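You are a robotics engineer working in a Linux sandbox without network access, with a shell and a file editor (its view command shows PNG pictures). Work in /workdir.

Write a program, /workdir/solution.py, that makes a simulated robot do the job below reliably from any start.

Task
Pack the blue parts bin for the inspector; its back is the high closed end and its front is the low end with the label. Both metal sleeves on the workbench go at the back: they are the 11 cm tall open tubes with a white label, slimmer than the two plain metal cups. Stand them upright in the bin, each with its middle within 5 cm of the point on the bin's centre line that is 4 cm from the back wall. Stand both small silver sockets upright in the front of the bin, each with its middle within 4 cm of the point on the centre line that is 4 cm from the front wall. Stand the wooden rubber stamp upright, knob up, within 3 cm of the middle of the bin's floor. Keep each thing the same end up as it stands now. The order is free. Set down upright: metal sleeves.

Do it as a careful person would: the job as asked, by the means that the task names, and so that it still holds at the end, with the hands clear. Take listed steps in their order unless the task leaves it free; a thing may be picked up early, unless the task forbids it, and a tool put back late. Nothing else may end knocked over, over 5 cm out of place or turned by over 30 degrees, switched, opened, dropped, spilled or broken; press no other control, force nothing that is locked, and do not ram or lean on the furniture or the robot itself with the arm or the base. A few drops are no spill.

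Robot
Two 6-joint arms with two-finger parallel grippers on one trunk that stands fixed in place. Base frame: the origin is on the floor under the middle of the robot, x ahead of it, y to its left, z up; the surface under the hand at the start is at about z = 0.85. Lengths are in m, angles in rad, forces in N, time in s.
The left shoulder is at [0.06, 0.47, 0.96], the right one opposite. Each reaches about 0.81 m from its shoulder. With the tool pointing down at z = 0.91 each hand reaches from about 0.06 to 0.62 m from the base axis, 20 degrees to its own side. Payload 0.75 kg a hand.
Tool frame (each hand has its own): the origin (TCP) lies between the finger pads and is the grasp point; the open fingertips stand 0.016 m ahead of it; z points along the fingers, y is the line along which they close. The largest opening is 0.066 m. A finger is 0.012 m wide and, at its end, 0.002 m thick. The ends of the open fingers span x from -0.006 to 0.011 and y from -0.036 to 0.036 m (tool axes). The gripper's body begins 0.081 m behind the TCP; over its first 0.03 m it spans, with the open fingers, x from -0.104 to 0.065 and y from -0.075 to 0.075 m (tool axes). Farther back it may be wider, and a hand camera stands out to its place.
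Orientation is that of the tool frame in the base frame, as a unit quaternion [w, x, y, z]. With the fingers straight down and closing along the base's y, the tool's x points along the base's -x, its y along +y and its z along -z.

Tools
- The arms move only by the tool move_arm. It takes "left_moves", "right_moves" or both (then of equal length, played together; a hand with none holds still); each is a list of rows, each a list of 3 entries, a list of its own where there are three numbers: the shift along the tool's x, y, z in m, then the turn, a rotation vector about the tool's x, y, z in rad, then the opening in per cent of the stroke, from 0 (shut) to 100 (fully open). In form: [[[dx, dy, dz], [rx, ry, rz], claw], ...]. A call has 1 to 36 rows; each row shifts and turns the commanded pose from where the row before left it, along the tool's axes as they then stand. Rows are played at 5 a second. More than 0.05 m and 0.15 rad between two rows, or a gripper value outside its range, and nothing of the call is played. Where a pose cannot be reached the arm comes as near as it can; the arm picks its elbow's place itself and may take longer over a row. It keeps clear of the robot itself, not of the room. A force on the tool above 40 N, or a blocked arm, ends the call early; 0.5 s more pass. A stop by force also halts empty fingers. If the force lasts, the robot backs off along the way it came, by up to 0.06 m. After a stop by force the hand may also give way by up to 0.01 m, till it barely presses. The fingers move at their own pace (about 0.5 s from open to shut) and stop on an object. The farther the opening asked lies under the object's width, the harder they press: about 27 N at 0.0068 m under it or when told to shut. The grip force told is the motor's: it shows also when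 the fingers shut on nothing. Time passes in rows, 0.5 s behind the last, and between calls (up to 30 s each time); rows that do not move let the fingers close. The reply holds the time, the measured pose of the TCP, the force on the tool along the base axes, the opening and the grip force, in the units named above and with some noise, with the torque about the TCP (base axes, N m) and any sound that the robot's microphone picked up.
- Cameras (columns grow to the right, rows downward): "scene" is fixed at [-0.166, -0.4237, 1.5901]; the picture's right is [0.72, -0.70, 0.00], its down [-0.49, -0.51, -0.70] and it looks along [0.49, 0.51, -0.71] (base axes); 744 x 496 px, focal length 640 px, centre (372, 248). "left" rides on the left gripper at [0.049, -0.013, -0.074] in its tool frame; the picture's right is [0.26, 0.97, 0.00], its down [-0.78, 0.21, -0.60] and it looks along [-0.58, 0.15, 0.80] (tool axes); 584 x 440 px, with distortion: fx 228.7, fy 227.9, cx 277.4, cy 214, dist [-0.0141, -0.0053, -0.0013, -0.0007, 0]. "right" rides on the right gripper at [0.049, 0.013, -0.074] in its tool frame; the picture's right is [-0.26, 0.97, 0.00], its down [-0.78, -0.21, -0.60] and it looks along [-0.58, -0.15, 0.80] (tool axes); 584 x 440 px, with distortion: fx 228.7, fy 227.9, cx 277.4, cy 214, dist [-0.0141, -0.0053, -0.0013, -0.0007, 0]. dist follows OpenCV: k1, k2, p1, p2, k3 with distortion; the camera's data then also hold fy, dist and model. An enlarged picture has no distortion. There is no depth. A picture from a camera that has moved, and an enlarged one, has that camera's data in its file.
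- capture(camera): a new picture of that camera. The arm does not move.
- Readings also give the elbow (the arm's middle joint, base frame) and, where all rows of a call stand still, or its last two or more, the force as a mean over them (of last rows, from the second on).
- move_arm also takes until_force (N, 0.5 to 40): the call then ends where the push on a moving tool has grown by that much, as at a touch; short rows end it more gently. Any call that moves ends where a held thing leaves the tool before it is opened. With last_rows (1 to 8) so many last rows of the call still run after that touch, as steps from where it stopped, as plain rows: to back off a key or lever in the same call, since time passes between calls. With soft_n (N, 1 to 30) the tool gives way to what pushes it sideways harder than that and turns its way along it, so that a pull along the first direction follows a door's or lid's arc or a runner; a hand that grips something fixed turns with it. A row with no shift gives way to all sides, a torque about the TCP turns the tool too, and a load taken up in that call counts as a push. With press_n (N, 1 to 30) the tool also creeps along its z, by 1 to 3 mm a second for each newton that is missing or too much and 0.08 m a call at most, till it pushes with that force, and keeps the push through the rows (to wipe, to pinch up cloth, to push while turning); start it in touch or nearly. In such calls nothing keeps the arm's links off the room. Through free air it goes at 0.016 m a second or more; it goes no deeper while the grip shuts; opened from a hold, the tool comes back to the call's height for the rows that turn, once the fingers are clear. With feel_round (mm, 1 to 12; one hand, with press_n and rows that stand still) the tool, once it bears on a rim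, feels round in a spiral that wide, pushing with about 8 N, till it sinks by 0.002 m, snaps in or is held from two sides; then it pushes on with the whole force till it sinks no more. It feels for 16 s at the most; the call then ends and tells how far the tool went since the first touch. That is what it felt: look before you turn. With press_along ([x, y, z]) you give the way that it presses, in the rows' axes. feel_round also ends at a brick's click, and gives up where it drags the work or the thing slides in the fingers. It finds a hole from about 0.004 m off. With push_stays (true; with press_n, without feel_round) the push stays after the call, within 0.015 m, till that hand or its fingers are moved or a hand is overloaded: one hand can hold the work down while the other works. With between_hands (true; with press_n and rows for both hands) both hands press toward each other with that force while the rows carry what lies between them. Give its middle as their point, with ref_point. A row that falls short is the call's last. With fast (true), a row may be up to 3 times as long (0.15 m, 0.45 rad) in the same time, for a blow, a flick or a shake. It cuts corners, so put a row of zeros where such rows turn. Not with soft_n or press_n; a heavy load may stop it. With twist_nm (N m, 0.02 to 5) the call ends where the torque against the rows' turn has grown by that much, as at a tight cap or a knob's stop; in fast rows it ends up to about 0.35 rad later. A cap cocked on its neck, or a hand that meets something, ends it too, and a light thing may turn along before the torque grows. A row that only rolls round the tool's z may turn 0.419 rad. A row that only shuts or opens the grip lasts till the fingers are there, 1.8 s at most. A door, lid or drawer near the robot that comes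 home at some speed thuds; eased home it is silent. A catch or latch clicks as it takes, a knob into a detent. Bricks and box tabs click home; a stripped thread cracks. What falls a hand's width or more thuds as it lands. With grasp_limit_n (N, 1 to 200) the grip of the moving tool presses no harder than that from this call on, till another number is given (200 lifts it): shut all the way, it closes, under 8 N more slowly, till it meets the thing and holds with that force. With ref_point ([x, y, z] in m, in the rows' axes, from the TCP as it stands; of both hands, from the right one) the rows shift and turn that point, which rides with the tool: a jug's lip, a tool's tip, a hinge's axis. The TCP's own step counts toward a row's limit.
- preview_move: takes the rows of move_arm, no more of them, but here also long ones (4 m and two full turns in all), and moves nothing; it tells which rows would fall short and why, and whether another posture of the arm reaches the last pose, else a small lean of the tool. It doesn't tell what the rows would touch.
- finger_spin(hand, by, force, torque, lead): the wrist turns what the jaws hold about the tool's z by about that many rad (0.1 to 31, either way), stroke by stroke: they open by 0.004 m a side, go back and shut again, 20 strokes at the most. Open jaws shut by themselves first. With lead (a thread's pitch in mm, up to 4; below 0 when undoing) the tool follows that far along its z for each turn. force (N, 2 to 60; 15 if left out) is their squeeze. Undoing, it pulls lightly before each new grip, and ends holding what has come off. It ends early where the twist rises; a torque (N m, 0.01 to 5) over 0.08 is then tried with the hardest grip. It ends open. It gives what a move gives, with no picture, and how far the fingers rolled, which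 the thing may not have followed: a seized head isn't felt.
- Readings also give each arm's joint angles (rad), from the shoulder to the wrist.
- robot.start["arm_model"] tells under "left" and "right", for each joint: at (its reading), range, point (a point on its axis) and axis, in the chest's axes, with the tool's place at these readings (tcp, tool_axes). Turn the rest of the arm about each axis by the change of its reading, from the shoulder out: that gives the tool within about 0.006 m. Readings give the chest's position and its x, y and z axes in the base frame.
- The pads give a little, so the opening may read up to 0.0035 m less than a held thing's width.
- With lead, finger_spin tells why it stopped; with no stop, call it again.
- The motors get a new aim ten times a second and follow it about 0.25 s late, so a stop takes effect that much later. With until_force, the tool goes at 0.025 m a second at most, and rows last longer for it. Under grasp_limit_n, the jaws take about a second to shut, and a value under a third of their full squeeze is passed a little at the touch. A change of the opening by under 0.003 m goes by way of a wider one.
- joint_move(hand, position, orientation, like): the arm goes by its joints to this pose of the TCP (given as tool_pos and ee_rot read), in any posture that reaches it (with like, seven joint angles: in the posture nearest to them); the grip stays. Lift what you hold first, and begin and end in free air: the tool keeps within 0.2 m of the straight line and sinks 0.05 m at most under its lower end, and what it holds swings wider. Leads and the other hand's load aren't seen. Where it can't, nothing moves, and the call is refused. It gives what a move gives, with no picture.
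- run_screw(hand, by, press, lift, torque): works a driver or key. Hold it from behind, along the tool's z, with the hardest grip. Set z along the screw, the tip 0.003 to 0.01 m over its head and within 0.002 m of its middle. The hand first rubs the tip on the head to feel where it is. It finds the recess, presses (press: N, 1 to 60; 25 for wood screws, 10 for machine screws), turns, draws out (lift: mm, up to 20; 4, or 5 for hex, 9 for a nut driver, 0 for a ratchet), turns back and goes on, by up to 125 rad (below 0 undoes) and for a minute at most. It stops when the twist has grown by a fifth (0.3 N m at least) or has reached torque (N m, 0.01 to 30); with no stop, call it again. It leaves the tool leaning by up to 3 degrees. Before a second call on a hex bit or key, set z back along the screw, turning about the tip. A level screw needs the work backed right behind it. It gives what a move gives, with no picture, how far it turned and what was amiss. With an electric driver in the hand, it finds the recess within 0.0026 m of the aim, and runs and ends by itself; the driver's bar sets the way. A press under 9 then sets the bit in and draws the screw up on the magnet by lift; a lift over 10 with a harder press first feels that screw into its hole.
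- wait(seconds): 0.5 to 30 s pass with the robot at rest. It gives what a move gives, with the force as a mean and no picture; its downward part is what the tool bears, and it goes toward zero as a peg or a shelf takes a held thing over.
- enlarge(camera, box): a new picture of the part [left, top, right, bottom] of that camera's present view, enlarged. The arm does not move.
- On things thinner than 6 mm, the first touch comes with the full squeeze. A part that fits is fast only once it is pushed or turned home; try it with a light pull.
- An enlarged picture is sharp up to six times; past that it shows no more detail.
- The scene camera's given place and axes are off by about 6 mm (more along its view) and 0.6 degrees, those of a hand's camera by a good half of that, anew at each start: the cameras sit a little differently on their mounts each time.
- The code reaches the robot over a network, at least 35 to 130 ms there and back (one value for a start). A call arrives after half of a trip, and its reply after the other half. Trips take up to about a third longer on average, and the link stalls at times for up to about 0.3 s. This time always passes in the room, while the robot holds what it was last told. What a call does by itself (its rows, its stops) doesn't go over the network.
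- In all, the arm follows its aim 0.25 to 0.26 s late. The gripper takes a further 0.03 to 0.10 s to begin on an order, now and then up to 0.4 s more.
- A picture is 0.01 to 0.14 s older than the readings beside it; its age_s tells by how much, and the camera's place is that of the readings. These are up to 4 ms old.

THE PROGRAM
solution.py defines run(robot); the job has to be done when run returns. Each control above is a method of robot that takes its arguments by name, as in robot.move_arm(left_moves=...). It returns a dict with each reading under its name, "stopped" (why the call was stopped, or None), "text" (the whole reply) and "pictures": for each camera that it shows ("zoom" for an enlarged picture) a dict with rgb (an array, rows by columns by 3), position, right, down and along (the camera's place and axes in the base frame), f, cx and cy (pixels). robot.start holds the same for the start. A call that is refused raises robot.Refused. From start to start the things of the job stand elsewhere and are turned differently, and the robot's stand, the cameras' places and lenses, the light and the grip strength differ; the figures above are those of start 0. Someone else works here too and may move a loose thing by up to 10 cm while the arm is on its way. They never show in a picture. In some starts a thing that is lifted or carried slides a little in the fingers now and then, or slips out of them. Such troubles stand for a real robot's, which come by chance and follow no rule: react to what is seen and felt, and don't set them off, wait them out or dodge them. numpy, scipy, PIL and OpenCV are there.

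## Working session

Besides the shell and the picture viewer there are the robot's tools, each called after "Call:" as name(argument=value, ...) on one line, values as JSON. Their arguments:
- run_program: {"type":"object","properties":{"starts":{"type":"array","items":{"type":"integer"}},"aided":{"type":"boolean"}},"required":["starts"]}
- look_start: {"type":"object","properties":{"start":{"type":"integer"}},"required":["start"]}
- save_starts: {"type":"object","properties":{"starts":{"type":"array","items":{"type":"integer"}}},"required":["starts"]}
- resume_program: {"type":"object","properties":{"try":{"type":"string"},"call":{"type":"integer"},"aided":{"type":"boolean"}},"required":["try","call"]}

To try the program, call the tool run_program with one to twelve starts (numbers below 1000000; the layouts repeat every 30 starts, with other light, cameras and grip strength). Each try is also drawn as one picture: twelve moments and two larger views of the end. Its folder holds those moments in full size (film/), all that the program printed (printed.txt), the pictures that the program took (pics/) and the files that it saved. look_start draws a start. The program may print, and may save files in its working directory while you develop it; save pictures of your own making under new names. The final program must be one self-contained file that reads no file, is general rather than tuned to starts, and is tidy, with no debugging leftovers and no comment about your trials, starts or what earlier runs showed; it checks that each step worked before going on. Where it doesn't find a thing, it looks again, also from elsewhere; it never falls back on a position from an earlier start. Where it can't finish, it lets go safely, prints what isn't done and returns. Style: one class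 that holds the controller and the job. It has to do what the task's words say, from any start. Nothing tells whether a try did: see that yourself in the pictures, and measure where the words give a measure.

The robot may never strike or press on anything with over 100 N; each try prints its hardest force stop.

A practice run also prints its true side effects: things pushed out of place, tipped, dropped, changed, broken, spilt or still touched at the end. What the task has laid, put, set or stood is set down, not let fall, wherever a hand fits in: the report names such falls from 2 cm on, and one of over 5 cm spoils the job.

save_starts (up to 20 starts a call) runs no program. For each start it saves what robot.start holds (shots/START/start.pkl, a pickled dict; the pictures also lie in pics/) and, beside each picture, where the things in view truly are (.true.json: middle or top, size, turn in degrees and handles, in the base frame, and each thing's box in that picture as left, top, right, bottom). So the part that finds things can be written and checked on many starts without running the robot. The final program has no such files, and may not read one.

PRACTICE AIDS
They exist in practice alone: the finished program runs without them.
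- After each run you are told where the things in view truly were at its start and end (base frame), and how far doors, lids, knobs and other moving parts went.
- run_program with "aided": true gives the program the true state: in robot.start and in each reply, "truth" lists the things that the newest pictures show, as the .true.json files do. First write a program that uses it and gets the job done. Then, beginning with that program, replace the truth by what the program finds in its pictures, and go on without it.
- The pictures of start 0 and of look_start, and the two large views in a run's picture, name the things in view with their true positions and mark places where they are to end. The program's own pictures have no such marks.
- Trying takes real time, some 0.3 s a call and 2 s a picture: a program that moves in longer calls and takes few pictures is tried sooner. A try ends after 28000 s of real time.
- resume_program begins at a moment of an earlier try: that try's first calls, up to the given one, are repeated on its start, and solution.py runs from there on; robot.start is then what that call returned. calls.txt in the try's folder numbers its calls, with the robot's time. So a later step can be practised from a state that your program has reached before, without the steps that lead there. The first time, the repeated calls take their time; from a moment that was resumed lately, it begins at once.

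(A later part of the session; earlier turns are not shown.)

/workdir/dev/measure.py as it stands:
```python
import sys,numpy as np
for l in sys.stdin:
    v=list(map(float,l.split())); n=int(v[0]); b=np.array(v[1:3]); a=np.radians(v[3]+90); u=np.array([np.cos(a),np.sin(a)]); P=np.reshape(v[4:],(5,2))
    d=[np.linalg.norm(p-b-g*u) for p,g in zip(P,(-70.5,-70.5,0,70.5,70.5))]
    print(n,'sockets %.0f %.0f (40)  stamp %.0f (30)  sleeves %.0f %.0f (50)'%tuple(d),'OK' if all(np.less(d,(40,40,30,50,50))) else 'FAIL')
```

Call:
run_program(starts=[1012,1013,1014,1015,1016,1017,1018,1019,1020,1021,1022,1023])

```text
start 1012: the program ran to its end; ended at 409 s after 293 calls; force stops 0; side effects: none; picture: runs/025_start1012/film.png
truly, at the start (base frame, m): socket middle [0.289, 0.053, 0.864], turned -82.0 degrees; parts bin top [0.338, -0.133, 0.854], turned -33.0 degrees; socket middle [0.271, -0.377, 0.864], turned -44.0 degrees; rubber stamp middle [0.402, 0.304, 0.889], turned -90.0 degrees; metal sleeve middle [0.432, 0.057, 0.905], turned 82.0 degrees; metal sleeve middle [0.334, -0.383, 0.905], turned 162.0 degrees; parts bin middle [0.338, -0.133, 0.912], turned -33.0 degrees; scouring pad middle [0.545, -0.255, 0.855]; dust cap middle [0.57, -0.53, 0.858], turned -90.0 degrees; belt sander middle [0.669, -0.332, 0.868], turned -90.0 degrees; sander trigger middle [0.751, -0.293, 0.902], turned to -0.0 degrees (shut 0.0, open 6.0); filter housing middle [0.605, 0.165, 0.995], turned -86.0 degrees; filter bowl middle [0.54, 0.375, 0.91], turned -90.0 degrees
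truly, at the end (base frame, m): socket middle [0.333, -0.194, 0.868], turned -115.0 degrees; parts bin top [0.338, -0.133, 0.854], turned -33.0 degrees; socket middle [0.282, -0.166, 0.868], turned 99.0 degrees; rubber stamp middle [0.329, -0.145, 0.893], turned -95.0 degrees; metal sleeve middle [0.332, -0.074, 0.909], turned 140.0 degrees; metal sleeve middle [0.39, -0.112, 0.909], turned -172.0 degrees; filter bowl middle [0.54, 0.375, 0.91], turned -90.0 degrees; sponge middle [0.54, 0.52, 0.866]; dust cap middle [0.57, -0.53, 0.858], turned -90.0 degrees; nut middle [0.592, 0.64, 0.868], turned -50.0 degrees
truly, parts that move: sander trigger turns from 0 (shut) to 6 (open) degrees: -0 at the start, -0 to -0 on the way, -0 at the end
The bin is packed.

start 1013: the program ran to its end; ended at 420 s after 280 calls; force stops 0; side effects: none; picture: runs/025_start1013/film.png
truly, at the start (base frame, m): socket middle [0.281, 0.038, 0.864], turned -159.0 degrees; parts bin top [0.31, -0.083, 0.854], turned -93.0 degrees; rubber stamp middle [0.253, 0.224, 0.889], turned -90.0 degrees; metal sleeve middle [0.339, 0.128, 0.905], turned -98.0 degrees; metal sleeve middle [0.325, -0.256, 0.905], turned 170.0 degrees; scouring pad middle [0.545, -0.255, 0.855]; parts bin middle [0.31, -0.083, 0.912], turned -93.0 degrees; dust cap middle [0.57, -0.53, 0.858], turned -90.0 degrees; belt sander middle [0.669, -0.332, 0.868], turned -90.0 degrees; filter housing middle [0.605, 0.165, 0.995], turned -86.0 degrees; sander trigger middle [0.751, -0.293, 0.902], turned to -0.0 degrees (shut 0.0, open 6.0); filter bowl middle [0.54, 0.375, 0.91], turned -90.0 degrees
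truly, at the end (base frame, m): socket middle [0.254, -0.103, 0.868], turned -152.0 degrees; parts bin top [0.31, -0.083, 0.854], turned -93.0 degrees; socket middle [0.255, -0.063, 0.868], turned 2.0 degrees; rubber stamp middle [0.29, -0.082, 0.893], turned -89.0 degrees; metal sleeve middle [0.355, -0.122, 0.909], turned -115.0 degrees; metal sleeve middle [0.358, -0.054, 0.909], turned -179.0 degrees; filter bowl middle [0.54, 0.375, 0.91], turned -90.0 degrees; sponge middle [0.54, 0.52, 0.866]; dust cap middle [0.57, -0.53, 0.858], turned -90.0 degrees; nut middle [0.592, 0.64, 0.868], turned -50.0 degrees
truly, parts that move: sander trigger turns from 0 (shut) to 6 (open) degrees: -0 at the start, -0 to -0 on the way, -0 at the end
A socket is missing; looking for it.
The bin is packed.

start 1014: the program ran to its end; ended at 603 s after 425 calls; force stops 0; side effects: none; picture: runs/025_start1014/film.png
truly, at the start (base frame, m): socket middle [0.274, 0.026, 0.864], turned -76.0 degrees; parts bin top [0.37, -0.1, 0.854], turned -90.0 degrees; socket middle [0.268, -0.4, 0.864], turned -174.0 degrees; rubber stamp middle [0.289, 0.168, 0.889], turned -90.0 degrees; metal sleeve middle [0.352, 0.05, 0.905], turned -111.0 degrees; metal sleeve middle [0.27, -0.268, 0.905], turned -168.0 degrees; parts bin middle [0.37, -0.1, 0.912], turned -90.0 degrees; scouring pad middle [0.545, -0.255, 0.855]; dust cap middle [0.57, -0.53, 0.858], turned -90.0 degrees; filter housing middle [0.605, 0.165, 0.995], turned -86.0 degrees; belt sander middle [0.669, -0.332, 0.868], turned -90.0 degrees; sander trigger middle [0.751, -0.293, 0.902], turned to -0.0 degrees (shut 0.0, open 6.0); filter bowl middle [0.54, 0.375, 0.91], turned -90.0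 degrees
truly, at the end (base frame, m): socket middle [0.315, -0.085, 0.868], turned -32.0 degrees; parts bin top [0.37, -0.1, 0.854], turned -90.0 degrees; socket middle [0.316, -0.114, 0.868], turned -148.0 degrees; rubber stamp middle [0.354, -0.09, 0.893], turned -60.0 degrees; metal sleeve middle [0.415, -0.065, 0.909], turned -125.0 degrees; metal sleeve middle [0.414, -0.133, 0.909], turned 177.0 degrees; filter bowl middle [0.54, 0.375, 0.91], turned -90.0 degrees; sponge middle [0.54, 0.52, 0.866]; dust cap middle [0.57, -0.53, 0.858], turned -90.0 degrees; nut middle [0.592, 0.64, 0.868], turned -50.0 degrees
truly, parts that move: sander trigger turns from 0 (shut) to 6 (open) degrees: -0 at the start, -0 to -0 on the way, -0 at the end
A socket is missing; looking for it.
A stamp is missing; looking for it.
The bin is packed.

start 1015: the program ran to its end; ended at 368 s after 257 calls; force stops 0; side effects: none; picture: runs/025_start1015/film.png
truly, at the start (base frame, m): socket middle [0.292, 0.017, 0.864], turned 162.0 degrees; parts bin top [0.338, -0.131, 0.854], turned -82.0 degrees; socket middle [0.308, -0.297, 0.864], turned -40.0 degrees; rubber stamp middle [0.318, 0.081, 0.889], turned -90.0 degrees; metal sleeve middle [0.402, 0.077, 0.905], turned -172.0 degrees; metal sleeve middle [0.357, -0.373, 0.905], turned -18.0 degrees; parts bin middle [0.338, -0.131, 0.912], turned -82.0 degrees; scouring pad middle [0.545, -0.255, 0.855]; filter housing middle [0.605, 0.165, 0.995], turned -86.0 degrees; dust cap middle [0.57, -0.53, 0.858], turned -90.0 degrees; belt sander middle [0.669, -0.332, 0.868], turned -90.0 degrees; sander trigger middle [0.751, -0.293, 0.902], turned to -0.0 degrees (shut 0.0, open 6.0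); filter bowl middle [0.54, 0.375, 0.91], turned -90.0 degrees
truly, at the end (base frame, m): socket middle [0.282, -0.123, 0.868], turned 153.0 degrees; parts bin top [0.338, -0.131, 0.854], turned -82.0 degrees; socket middle [0.285, -0.153, 0.868], turned -22.0 degrees; rubber stamp middle [0.329, -0.12, 0.893], turned -37.0 degrees; metal sleeve middle [0.38, -0.09, 0.909], turned -164.0 degrees; metal sleeve middle [0.386, -0.156, 0.909], turned 10.0 degrees; filter bowl middle [0.54, 0.375, 0.91], turned -90.0 degrees; dust cap middle [0.57, -0.53, 0.858], turned -90.0 degrees
truly, parts that move: sander trigger turns from 0 (shut) to 6 (open) degrees: -0 at the start, -0 to -0 on the way, -0 at the end
The bin is packed.

start 1016: the program ran to its end; ended at 469 s after 324 calls; force stops 0; side effects: none; picture: runs/025_start1016/film.png
truly, at the start (base frame, m): socket middle [0.333, -0.05, 0.864], turned -66.0 degrees; parts bin top [0.366, -0.196, 0.854], turned -78.0 degrees; socket middle [0.32, -0.42, 0.864], turned 105.0 degrees; rubber stamp middle [0.465, 0.176, 0.889], turned -90.0 degrees; metal sleeve middle [0.338, 0.087, 0.905], turned -164.0 degrees; metal sleeve middle [0.33, -0.362, 0.905], turned 176.0 degrees; parts bin middle [0.366, -0.196, 0.912], turned -78.0 degrees; sponge middle [0.59, 0.47, 0.866]; filter bowl middle [0.59, 0.325, 0.91], turned -90.0 degrees; nut middle [0.642, 0.59, 0.868], turned -50.0 degrees; scouring pad middle [0.595, -0.305, 0.855]; nut middle [0.642, 0.628, 0.868], turned -90.0 degrees; steel parts dish middle [0.65, 0.61, 0.871], turned -90.0 degrees; nut middle [0.662, 0.609, 0.868], turned -70.0 degrees; filter bowl middle [0.7, 0.34, 0.91], turned -90.0 degrees; tare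 key middle [0.78, 0.395, 0.872], slid to -0.0 (shut 0.0, open 0.002)
truly, at the end (base frame, m): socket middle [0.316, -0.235, 0.868], turned -68.0 degrees; socket middle [0.305, -0.178, 0.868], turned 134.0 degrees; rubber stamp middle [0.351, -0.199, 0.893], turned -75.0 degrees; metal sleeve middle [0.405, -0.152, 0.909], turned -152.0 degrees; metal sleeve middle [0.418, -0.219, 0.909], turned -170.0 degrees; parts bin middle [0.366, -0.196, 0.912], turned -78.0 degrees; sponge middle [0.59, 0.47, 0.866]; filter bowl middle [0.59, 0.325, 0.91], turned -90.0 degrees
truly, parts that move: tare key slides from 0 (shut) to 2 (open) mm: -0 at the start, -0 to -0 on the way, -0 at the end; sander trigger turns from 0 (shut) to 6 (open) degrees: -0 at the start, -0 to -0 on the way, -0 at the end
A sleeve is missing; looking for it.
The bin is packed.

start 1017: the program ran to its end; ended at 504 s after 344 calls; force stops 0; side effects: none; picture: runs/025_start1017/film.png
truly, at the start (base frame, m): socket middle [0.302, 0.097, 0.864], turned -29.0 degrees; parts bin top [0.349, -0.1, 0.854], turned -23.0 degrees; socket middle [0.314, -0.306, 0.864], turned -107.0 degrees; rubber stamp middle [0.286, 0.276, 0.889], turned -90.0 degrees; metal sleeve middle [0.405, 0.105, 0.905], turned 106.0 degrees; metal sleeve middle [0.481, -0.341, 0.905], turned 99.0 degrees; parts bin middle [0.349, -0.1, 0.912], turned -23.0 degrees; scouring pad middle [0.595, -0.255, 0.855]; filter housing middle [0.655, 0.165, 0.995], turned -86.0 degrees; filter bowl middle [0.59, 0.375, 0.91], turned -90.0 degrees
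truly, at the end (base frame, m): socket middle [0.353, -0.16, 0.868], turned -81.0 degrees; parts bin top [0.349, -0.1, 0.854], turned -23.0 degrees; socket middle [0.297, -0.145, 0.868], turned -70.0 degrees; rubber stamp middle [0.342, -0.112, 0.893], turned -125.0 degrees; metal sleeve middle [0.398, -0.074, 0.909], turned 114.0 degrees; metal sleeve middle [0.338, -0.043, 0.909], turned 127.0 degrees; filter bowl middle [0.59, 0.375, 0.91], turned -90.0 degrees; dust cap middle [0.62, -0.53, 0.858], turned -90.0 degrees
truly, parts that move: sander trigger turns from 0 (shut) to 6 (open) degrees: -0 at the start, -0 to -0 on the way, -0 at the end
The bin is packed.

start 1018: the program ran to its end; ended at 530 s after 363 calls; force stops 0; side effects: none; picture: runs/025_start1018/film.png
truly, at the start (base frame, m): socket middle [0.299, 0.033, 0.864], turned 14.0 degrees; parts bin top [0.37, -0.1, 0.854], turned -90.0 degrees; socket middle [0.286, -0.351, 0.864], turned 143.0 degrees; rubber stamp middle [0.418, 0.154, 0.889], turned -90.0 degrees; metal sleeve middle [0.326, 0.146, 0.905], turned 87.0 degrees; metal sleeve middle [0.355, -0.26, 0.905], turned -172.0 degrees; parts bin middle [0.37, -0.1, 0.912], turned -90.0 degrees; scouring pad middle [0.545, -0.255, 0.855]; filter housing middle [0.605, 0.165, 0.995], turned -86.0 degrees; dust cap middle [0.57, -0.53, 0.858], turned -90.0 degrees; sander trigger middle [0.751, -0.293, 0.902], turned to -0.0 degrees (shut 0.0, open 6.0); belt sander middle [0.669, -0.332, 0.868], turned -90.0 degrees; filter bowl middle [0.54, 0.375, 0.91], turned -90.0 degrees
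truly, at the end (base frame, m): socket middle [0.316, -0.078, 0.868], turned -35.0 degrees; parts bin top [0.37, -0.1, 0.854], turned -90.0 degrees; socket middle [0.316, -0.113, 0.868], turned 171.0 degrees; rubber stamp middle [0.361, -0.091, 0.893], turned 119.0 degrees; metal sleeve middle [0.419, -0.066, 0.909], turned 72.0 degrees; metal sleeve middle [0.416, -0.133, 0.909], turned -173.0 degrees; dust cap middle [0.57, -0.53, 0.858], turned -90.0 degrees
truly, parts that move: sander trigger turns from 0 (shut) to 6 (open) degrees: -0 at the start, -0 to -0 on the way, -0 at the end
A socket is missing; looking for it.
The bin is packed.

start 1019: the program ran to its end; ended at 385 s after 263 calls; force stops 0; side effects: none; picture: runs/025_start1019/film.png
truly, at the start (base frame, m): socket middle [0.269, 0.181, 0.864], turned -64.0 degrees; parts bin top [0.333, 0.003, 0.854], turned 73.0 degrees; socket middle [0.281, -0.276, 0.864], turned 120.0 degrees; rubber stamp middle [0.45, 0.271, 0.889], turned -90.0 degrees; metal sleeve middle [0.358, 0.159, 0.905], turned 81.0 degrees; metal sleeve middle [0.468, -0.281, 0.905], turned 179.0 degrees; parts bin middle [0.333, 0.003, 0.912], turned 73.0 degrees; scouring pad middle [0.545, -0.155, 0.855]; filter housing middle [0.605, 0.265, 0.995], turned -86.0 degrees; dust cap middle [0.57, -0.43, 0.858], turned -90.0 degrees; filter bowl middle [0.54, 0.475, 0.91], turned -90.0 degrees; sander trigger middle [0.751, -0.193, 0.902], turned to -0.0 degrees (shut 0.0, open 6.0); belt sander middle [0.669, -0.232, 0.868], turned -90.0 degrees
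truly, at the end (base frame, m): socket middle [0.38, -0.042, 0.868], turned -96.0 degrees; parts bin top [0.333, 0.003, 0.854], turned 73.0 degrees; socket middle [0.393, 0.009, 0.868], turned 133.0 degrees; rubber stamp middle [0.35, -0.004, 0.893], turned -108.0 degrees; metal sleeve middle [0.282, -0.02, 0.909], turned 48.0 degrees; metal sleeve middle [0.301, 0.05, 0.909], turned -139.0 degrees; sponge middle [0.54, 0.62, 0.866]; dust cap middle [0.57, -0.43, 0.858], turned -90.0 degrees; filter bowl middle [0.65, 0.49, 0.91], turned -90.0 degrees
truly, parts that move: sander trigger turns from 0 (shut) to 6 (open) degrees: -0 at the start, -0 to -0 on the way, -0 at the end
The bin is packed.

start 1020: the program ran to its end; ended at 372 s after 261 calls; force stops 0; side effects: none; picture: runs/025_start1020/film.png
truly, at the start (base frame, m): socket middle [0.301, 0.086, 0.864], turned 42.0 degrees; parts bin top [0.38, -0.078, 0.854], turned -91.0 degrees; socket middle [0.294, -0.328, 0.864], turned 147.0 degrees; rubber stamp middle [0.305, 0.172, 0.889], turned -90.0 degrees; metal sleeve middle [0.406, 0.083, 0.905], turned -95.0 degrees; metal sleeve middle [0.316, -0.236, 0.905], turned 72.0 degrees; parts bin middle [0.38, -0.078, 0.912], turned -91.0 degrees; filter housing middle [0.605, 0.165, 0.995], turned -86.0 degrees; scouring pad middle [0.545, -0.255, 0.855]; filter bowl middle [0.54, 0.375, 0.91], turned -90.0 degrees; filter bowl middle [0.65, 0.39, 0.91], turned -90.0 degrees
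truly, at the end (base frame, m): socket middle [0.316, -0.079, 0.868], turned 100.0 degrees; parts bin top [0.38, -0.078, 0.854], turned -91.0 degrees; socket middle [0.326, -0.047, 0.868], turned 177.0 degrees; rubber stamp middle [0.369, -0.089, 0.893], turned -97.0 degrees; metal sleeve middle [0.426, -0.115, 0.909], turned -109.0 degrees; metal sleeve middle [0.425, -0.045, 0.909], turned 96.0 degrees; filter bowl middle [0.54, 0.375, 0.91], turned -90.0 degrees; sponge middle [0.54, 0.52, 0.866]; dust cap middle [0.57, -0.53, 0.858], turned -90.0 degrees; nut middle [0.592, 0.64, 0.868], turned -50.0 degrees
truly, parts that move: sander trigger turns from 0 (shut) to 6 (open) degrees: -0 at the start, -0 to -0 on the way, -0 at the end
The bin is packed.

start 1021: the program ran to its end; ended at 390 s after 256 calls; force stops 0; side effects: none; picture: runs/025_start1021/film.png
truly, at the start (base frame, m): socket middle [0.28, 0.109, 0.864], turned -162.0 degrees; parts bin top [0.359, -0.063, 0.854], turned -97.0 degrees; socket middle [0.3, -0.267, 0.864], turned 6.0 degrees; rubber stamp middle [0.327, 0.203, 0.889], turned -90.0 degrees; metal sleeve middle [0.396, 0.14, 0.905], turned 73.0 degrees; metal sleeve middle [0.376, -0.319, 0.905], turned 2.0 degrees; parts bin middle [0.359, -0.063, 0.912], turned -97.0 degrees; scouring pad middle [0.545, -0.255, 0.855]; filter housing middle [0.605, 0.165, 0.995], turned -86.0 degrees; filter bowl middle [0.54, 0.375, 0.91], turned -90.0 degrees; sander trigger middle [0.751, -0.293, 0.902], turned to -0.0 degrees (shut 0.0, open 6.0); dust cap middle [0.57, -0.53, 0.858], turned -90.0 degrees; belt sander middle [0.669, -0.332, 0.868], turned -90.0 degrees; filter bowl middle [0.65,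 0.39, 0.91], turned -90.0 degrees
truly, at the end (base frame, m): socket middle [0.3, -0.088, 0.868], turned 177.0 degrees; parts bin top [0.359, -0.063, 0.854], turned -97.0 degrees; socket middle [0.306, -0.041, 0.868], turned 90.0 degrees; rubber stamp middle [0.343, -0.074, 0.893], turned -98.0 degrees; metal sleeve middle [0.402, -0.104, 0.909], turned 52.0 degrees; metal sleeve middle [0.408, -0.035, 0.909], turned 26.0 degrees; dust cap middle [0.57, -0.53, 0.858], turned -90.0 degrees
truly, parts that move: sander trigger turns from 0 (shut) to 6 (open) degrees: -0 at the start, -0 to -0 on the way, -0 at the end
The bin is packed.

start 1022: the program ran to its end; ended at 433 s after 287 calls; force stops 0; side effects: none; picture: runs/025_start1022/film.png
truly, at the start (base frame, m): socket middle [0.264, 0.022, 0.864], turned 67.0 degrees; parts bin top [0.321, -0.098, 0.854], turned -95.0 degrees; socket middle [0.282, -0.405, 0.864], turned -138.0 degrees; rubber stamp middle [0.417, 0.259, 0.889], turned -90.0 degrees; metal sleeve middle [0.388, 0.184, 0.905], turned 178.0 degrees; metal sleeve middle [0.369, -0.281, 0.905], turned 75.0 degrees; parts bin middle [0.321, -0.098, 0.912], turned -95.0 degrees; scouring pad middle [0.545, -0.255, 0.855]; filter housing middle [0.605, 0.165, 0.995], turned -86.0 degrees; filter bowl middle [0.54, 0.375, 0.91], turned -90.0 degrees; dust cap middle [0.57, -0.53, 0.858], turned -90.0 degrees
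truly, at the end (base frame, m): socket middle [0.253, -0.094, 0.868], turned 39.0 degrees; parts bin top [0.321, -0.098, 0.854], turned -95.0 degrees; socket middle [0.268, -0.063, 0.868], turned -78.0 degrees; rubber stamp middle [0.304, -0.11, 0.893], turned -95.0 degrees; metal sleeve middle [0.364, -0.136, 0.909], turned 158.0 degrees; metal sleeve middle [0.372, -0.062, 0.909], turned 98.0 degrees; filter bowl middle [0.54, 0.375, 0.91], turned -90.0 degrees; dust cap middle [0.57, -0.53, 0.858], turned -90.0 degrees
truly, parts that move: sander trigger turns from 0 (shut) to 6 (open) degrees: -0 at the start, -0 to -0 on the way, -0 at the end
A socket is missing; looking for it.
The bin is packed.

start 1023: the program ran to its end; ended at 445 s after 305 calls; force stops 0; side effects: none; picture: runs/025_start1023/film.png
truly, at the start (base frame, m): socket middle [0.326, 0.043, 0.864], turned 97.0 degrees; parts bin top [0.42, -0.1, 0.854], turned -90.0 degrees; socket middle [0.327, -0.393, 0.864], turned 121.0 degrees; rubber stamp middle [0.298, 0.122, 0.889], turned -90.0 degrees; metal sleeve middle [0.417, 0.025, 0.905], turned 94.0 degrees; metal sleeve middle [0.493, -0.31, 0.905], turned -3.0 degrees; parts bin middle [0.42, -0.1, 0.912], turned -90.0 degrees; scouring pad middle [0.595, -0.255, 0.855]; dust cap middle [0.62, -0.53, 0.858], turned -90.0 degrees; filter housing middle [0.655, 0.165, 0.995], turned -86.0 degrees; belt sander middle [0.719, -0.332, 0.868], turned -90.0 degrees; sander trigger middle [0.801, -0.293, 0.902], turned to -0.0 degrees (shut 0.0, open 6.0)
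truly, at the end (base frame, m): socket middle [0.364, -0.078, 0.868], turned 114.0 degrees; parts bin top [0.42, -0.1, 0.854], turned -90.0 degrees; socket middle [0.364, -0.113, 0.868], turned 148.0 degrees; rubber stamp middle [0.414, -0.085, 0.893], turned -45.0 degrees; metal sleeve middle [0.466, -0.063, 0.909], turned 78.0 degrees; metal sleeve middle [0.465, -0.133, 0.909], turned 12.0 degrees; filter bowl middle [0.59, 0.375, 0.91], turned -90.0 degrees; sponge middle [0.59, 0.52, 0.866]; dust cap middle [0.62, -0.53, 0.858], turned -90.0 degrees
truly, parts that move: sander trigger turns from 0 (shut) to 6 (open) degrees: -0 at the start, -0 to -0 on the way, -0 at the end
The bin is packed.
```

```bash
cd /workdir && cp solution.py dev/good_025.py && python dev/measure.py <<'EOF'
1012 338 -133 -33 333 -194 282 -166 329 -145 332 -74 390 -112
1013 310 -83 -93 254 -103 255 -63 290 -82 355 -122 358 -54
1014 370 -100 -90 315 -85 316 -114 354 -90 415 -65 414 -133
1015 338 -131 -82 282 -123 285 -153 329 -120 380 -90 386 -156
1016 366 -196 -78 316 -235 305 -178 351 -199 405 -152 418 -219
1017 349 -100 -23 353 -160 297 -145 342 -112 398 -74 338 -43
1018 370 -100 -90 316 -78 316 -113 361 -91 419 -66 416 -133
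1019 333 3 73 380 -42 393 9 350 -4 282 -20 301 50
1020 380 -78 -91 316 -79 326 -47 369 -89 426 -115 425 -45
1021 359 -63 -97 300 -88 306 -41 343 -74 402 -104 408 -35
1022 321 -98 -95 253 -94 268 -63 304 -110 364 -136 372 -62
1023 420 -100 -90 364 -78 364 -113 414 -85 466 -63 465 -133
EOF
ls runs/025_start1014 runs/025_start1014/film
```

```text
1012 sockets 33 32 (40)  stamp 15 (30)  sleeves 44 40 (50) OK
1013 sockets 28 22 (40)  stamp 20 (30)  sleeves 43 40 (50) OK
1014 sockets 22 22 (40)  stamp 19 (30)  sleeves 43 42 (50) OK
1015 sockets 23 21 (40)  stamp 14 (30)  sleeves 42 41 (50) OK
1016 sockets 31 34 (40)  stamp 15 (30)  sleeves 42 41 (50) OK
1017 sockets 32 32 (40)  stamp 14 (30)  sleeves 44 39 (50) OK
1018 sockets 28 21 (40)  stamp 13 (30)  sleeves 40 41 (50) OK
1019 sockets 32 28 (40)  stamp 18 (30)  sleeves 47 44 (50) OK
1020 sockets 7 34 (40)  stamp 16 (30)  sleeves 43 43 (50) OK
1021 sockets 35 22 (40)  stamp 19 (30)  sleeves 42 42 (50) OK
1022 sockets 3 34 (40)  stamp 21 (30)  sleeves 42 46 (50) OK
1023 sockets 26 19 (40)  stamp 16 (30)  sleeves 44 42 (50) OK
runs/025_start1014:
calls.txt
film
film.png
pics
printed.txt
solution.py

runs/025_start1014/film:
00_0s.png
01_19s.png
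02_43s.png
03_102s.png
04_130s.png
05_161s.png
06_203s.png
07_253s.png
08_312s.png
09_406s.png
10_501s.png
11_603s.png
```

View /workdir/runs/025_start1014/film.png

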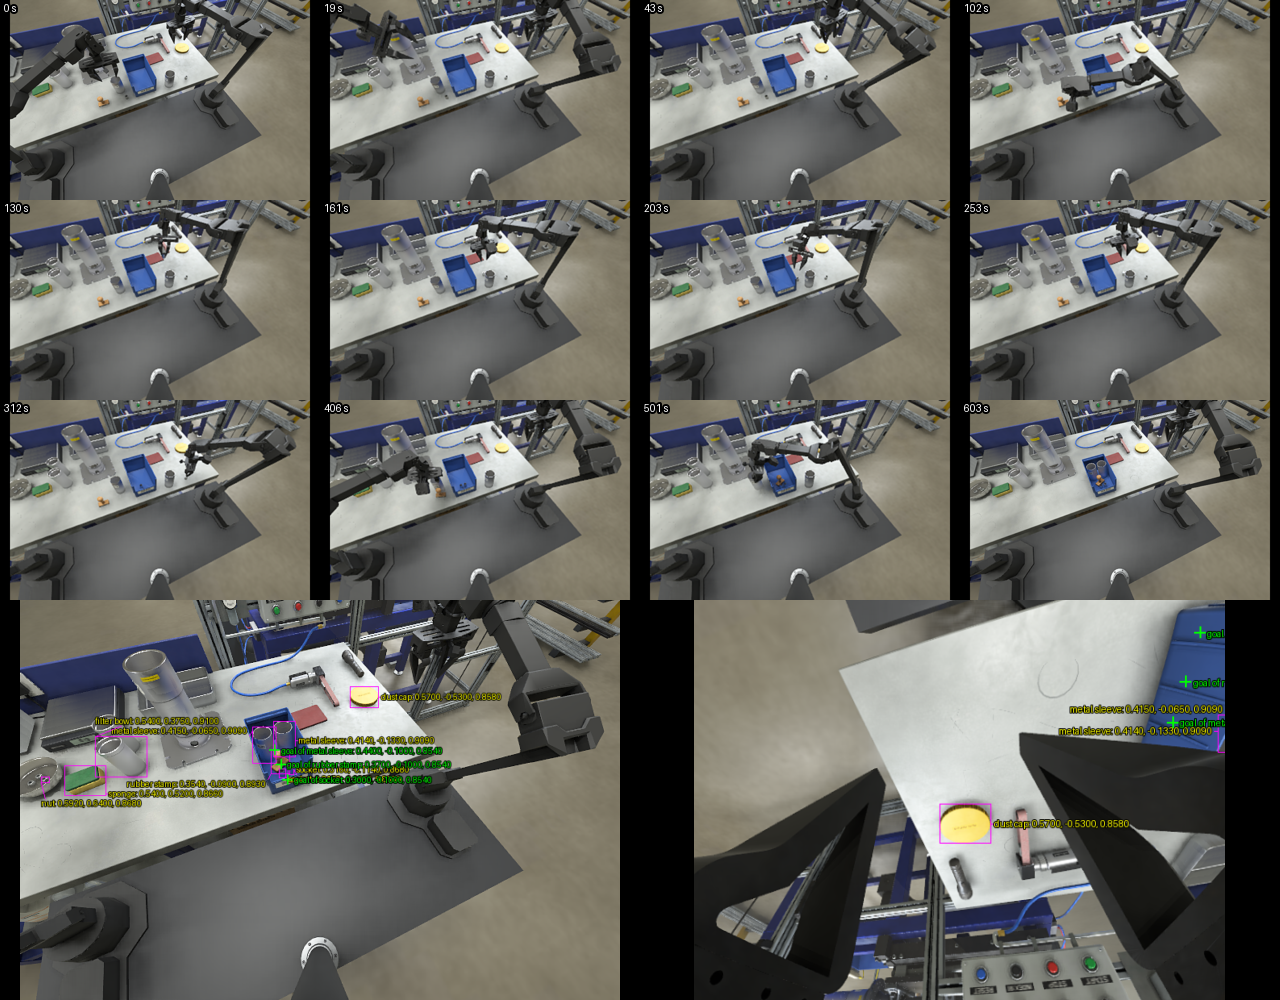

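```bash
cd /workdir && ls runs/025_start1012/pics | tail -14; python - <<'EOF'
import glob,cv2,numpy as np
T=[]
for s in range(1012,1024):
    f=sorted(glob.glob(f'runs/025_start{s}/pics/*zoom*.png')+glob.glob(f'runs/025_start{s}/pics/*zoom*.jpg'))
    print(s,len(f),f[-2:] )
    im=cv2.imread(f[-2]); im=cv2.resize(im,(480,362)); cv2.putText(im,str(s),(5,25),0,0.8,(0,255,255),2); T.append(im)
cv2.imwrite('dev/m0.jpg',np.vstack([np.hstack(T[i:i+4]) for i in (0,4,8)]),[1,90])
EOF
```

```text
318_zoom.json
318_zoom.png
320_left.json
320_left.png
321_zoom.json
321_zoom.png
324_right.json
324_right.png
325_zoom.json
325_zoom.png
327_right.json
327_right.png
328_zoom.json
328_zoom.png
1012 4 ['runs/025_start1012/pics/325_zoom.png', 'runs/025_start1012/pics/328_zoom.png']
1013 6 ['runs/025_start1013/pics/312_zoom.png', 'runs/025_start1013/pics/315_zoom.png']
1014 10 ['runs/025_start1014/pics/465_zoom.png', 'runs/025_start1014/pics/468_zoom.png']
1015 4 ['runs/025_start1015/pics/286_zoom.png', 'runs/025_start1015/pics/289_zoom.png']
1016 7 ['runs/025_start1016/pics/358_zoom.png', 'runs/025_start1016/pics/361_zoom.png']
1017 4 ['runs/025_start1017/pics/379_zoom.png', 'runs/025_start1017/pics/382_zoom.png']
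1018 7 ['runs/025_start1018/pics/398_zoom.png', 'runs/025_start1018/pics/401_zoom.png']
1019 4 ['runs/025_start1019/pics/294_zoom.png', 'runs/025_start1019/pics/297_zoom.png']
1020 4 ['runs/025_start1020/pics/292_zoom.png', 'runs/025_start1020/pics/295_zoom.png']
1021 4 ['runs/025_start1021/pics/287_zoom.png', 'runs/025_start1021/pics/290_zoom.png']
1022 7 ['runs/025_start1022/pics/319_zoom.png', 'runs/025_start1022/pics/322_zoom.png']
1023 4 ['runs/025_start1023/pics/339_zoom.png', 'runs/025_start1023/pics/342_zoom.png']
```

View /workdir/dev/m0.jpg

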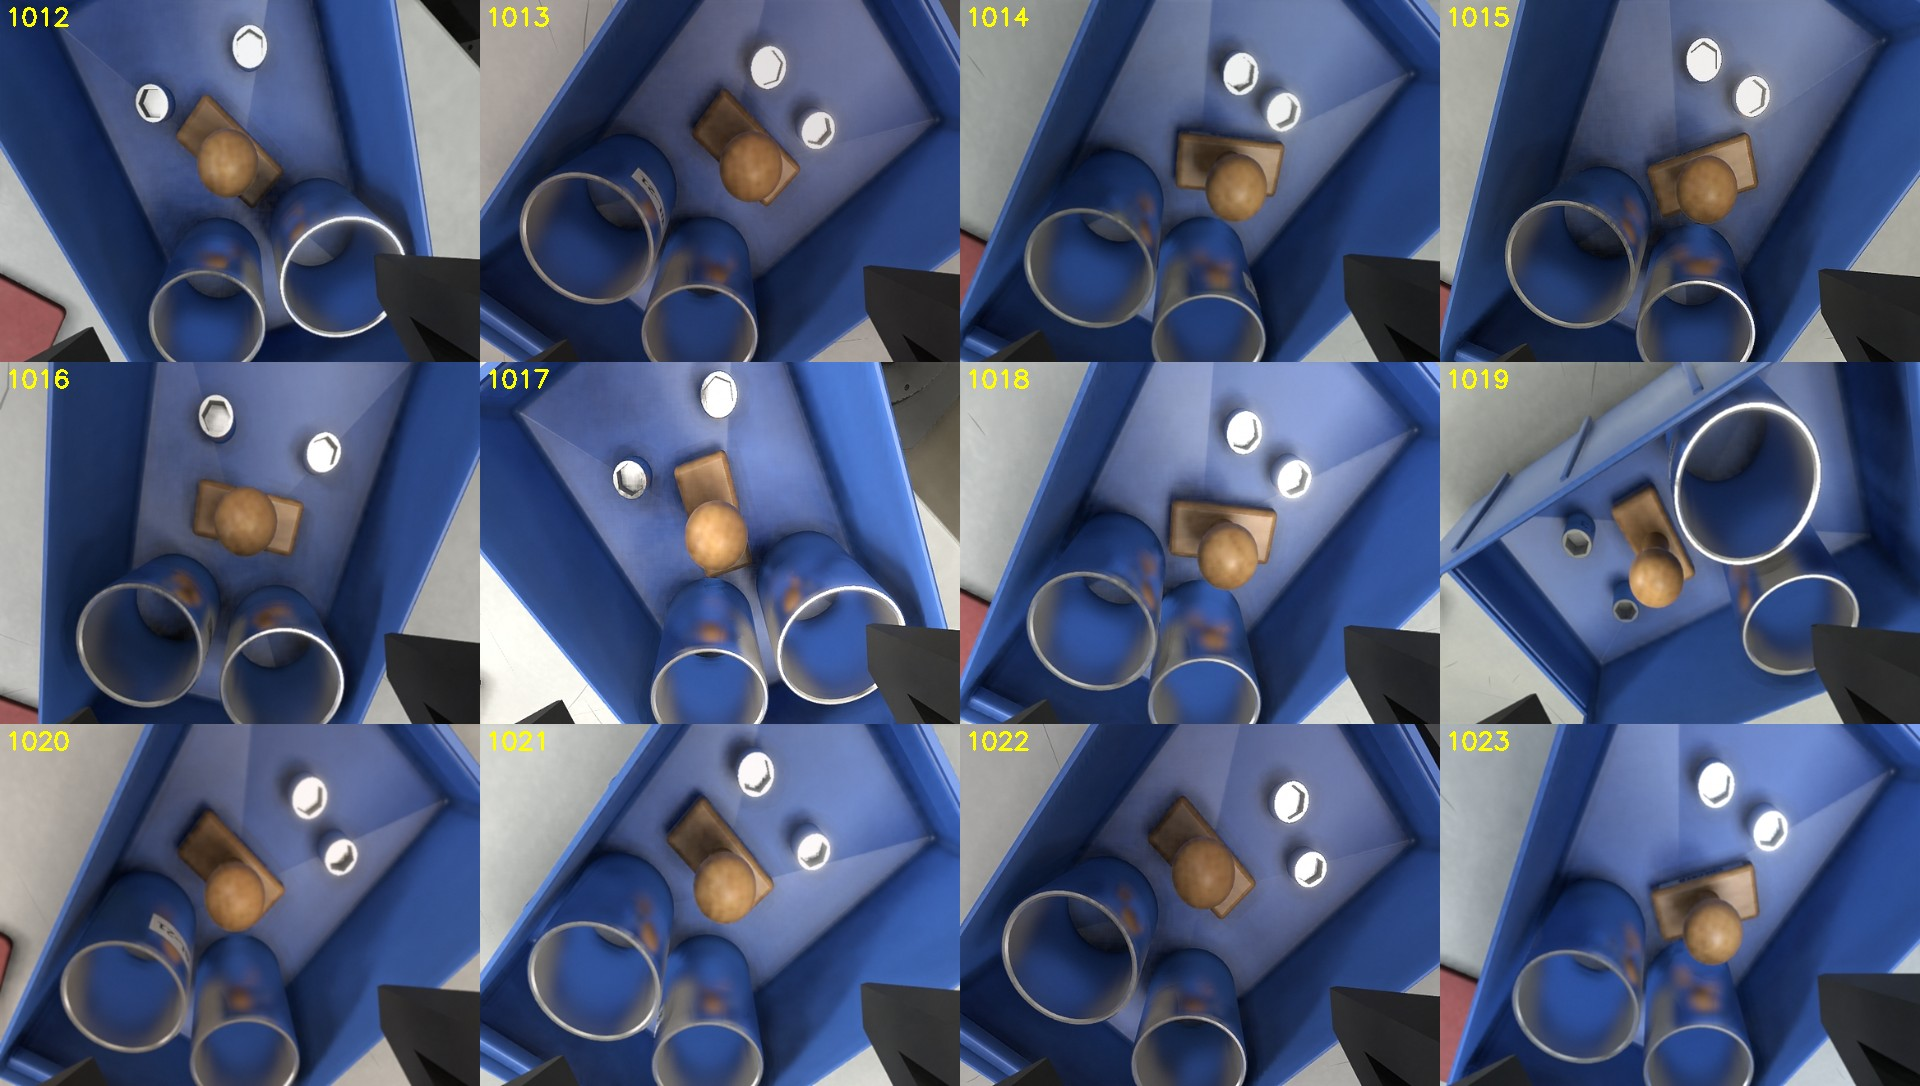

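```bash
cd /workdir && python - <<'EOF'
import glob,cv2,numpy as np,os
def m(starts,out):
    R=[]
    for s in starts:
        T=[]
        for f in sorted(glob.glob(f'runs/025_start{s}/film/*.png')):
            im=cv2.imread(f); h,w=im.shape[:2]
            im=im[int(.1*h):int(.7*h),int(.15*w):int(.85*w)]
            im=cv2.resize(im,(480,274)); cv2.putText(im,f'{s} '+os.path.basename(f)[3:-4],(5,20),0,0.6,(0,255,255),2); T.append(im)
        R+= [np.hstack(T[i:i+4]) for i in (0,4,8)]
    cv2.imwrite(out,np.vstack(R),[1,88])
m([1013,1014],'dev/m1.jpg'); m([1016,1018],'dev/m2.jpg'); m([1022],'dev/m3.jpg')
EOF
for s in 1013 1014 1016 1018 1022; do echo $s; grep -n enlarge runs/025_start$s/calls.txt | cut -c1-80; done
```

```text
1013
106:106 180.2 s enlarge
109:109 184.4 s enlarge
269:269 400.9 s enlarge
272:272 403.9 s enlarge
276:276 412.6 s enlarge
279:279 415.5 s enlarge
1014
108:108 189.5 s enlarge
111:111 192.2 s enlarge
114:114 194.8 s enlarge
286:286 423.7 s enlarge
289:289 426.4 s enlarge
292:292 429.0 s enlarge
414:414 584.8 s enlarge
417:417 587.5 s enlarge
421:421 595.9 s enlarge
424:424 598.6 s enlarge
1016
223:223 338.2 s enlarge
226:226 341.0 s enlarge
229:229 343.8 s enlarge
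313:313 451.1 s enlarge
316:316 453.8 s enlarge
320:320 461.9 s enlarge
323:323 464.7 s enlarge
1018
66:66 124.3 s enlarge
69:69 127.0 s enlarge
72:72 129.9 s enlarge
352:352 510.9 s enlarge
355:355 513.7 s enlarge
359:359 522.2 s enlarge
362:362 525.0 s enlarge
1022
66:66 128.0 s enlarge
69:69 130.9 s enlarge
72:72 133.9 s enlarge
276:276 413.2 s enlarge
279:279 416.1 s enlarge
283:283 424.9 s enlarge
286:286 427.8 s enlarge
```

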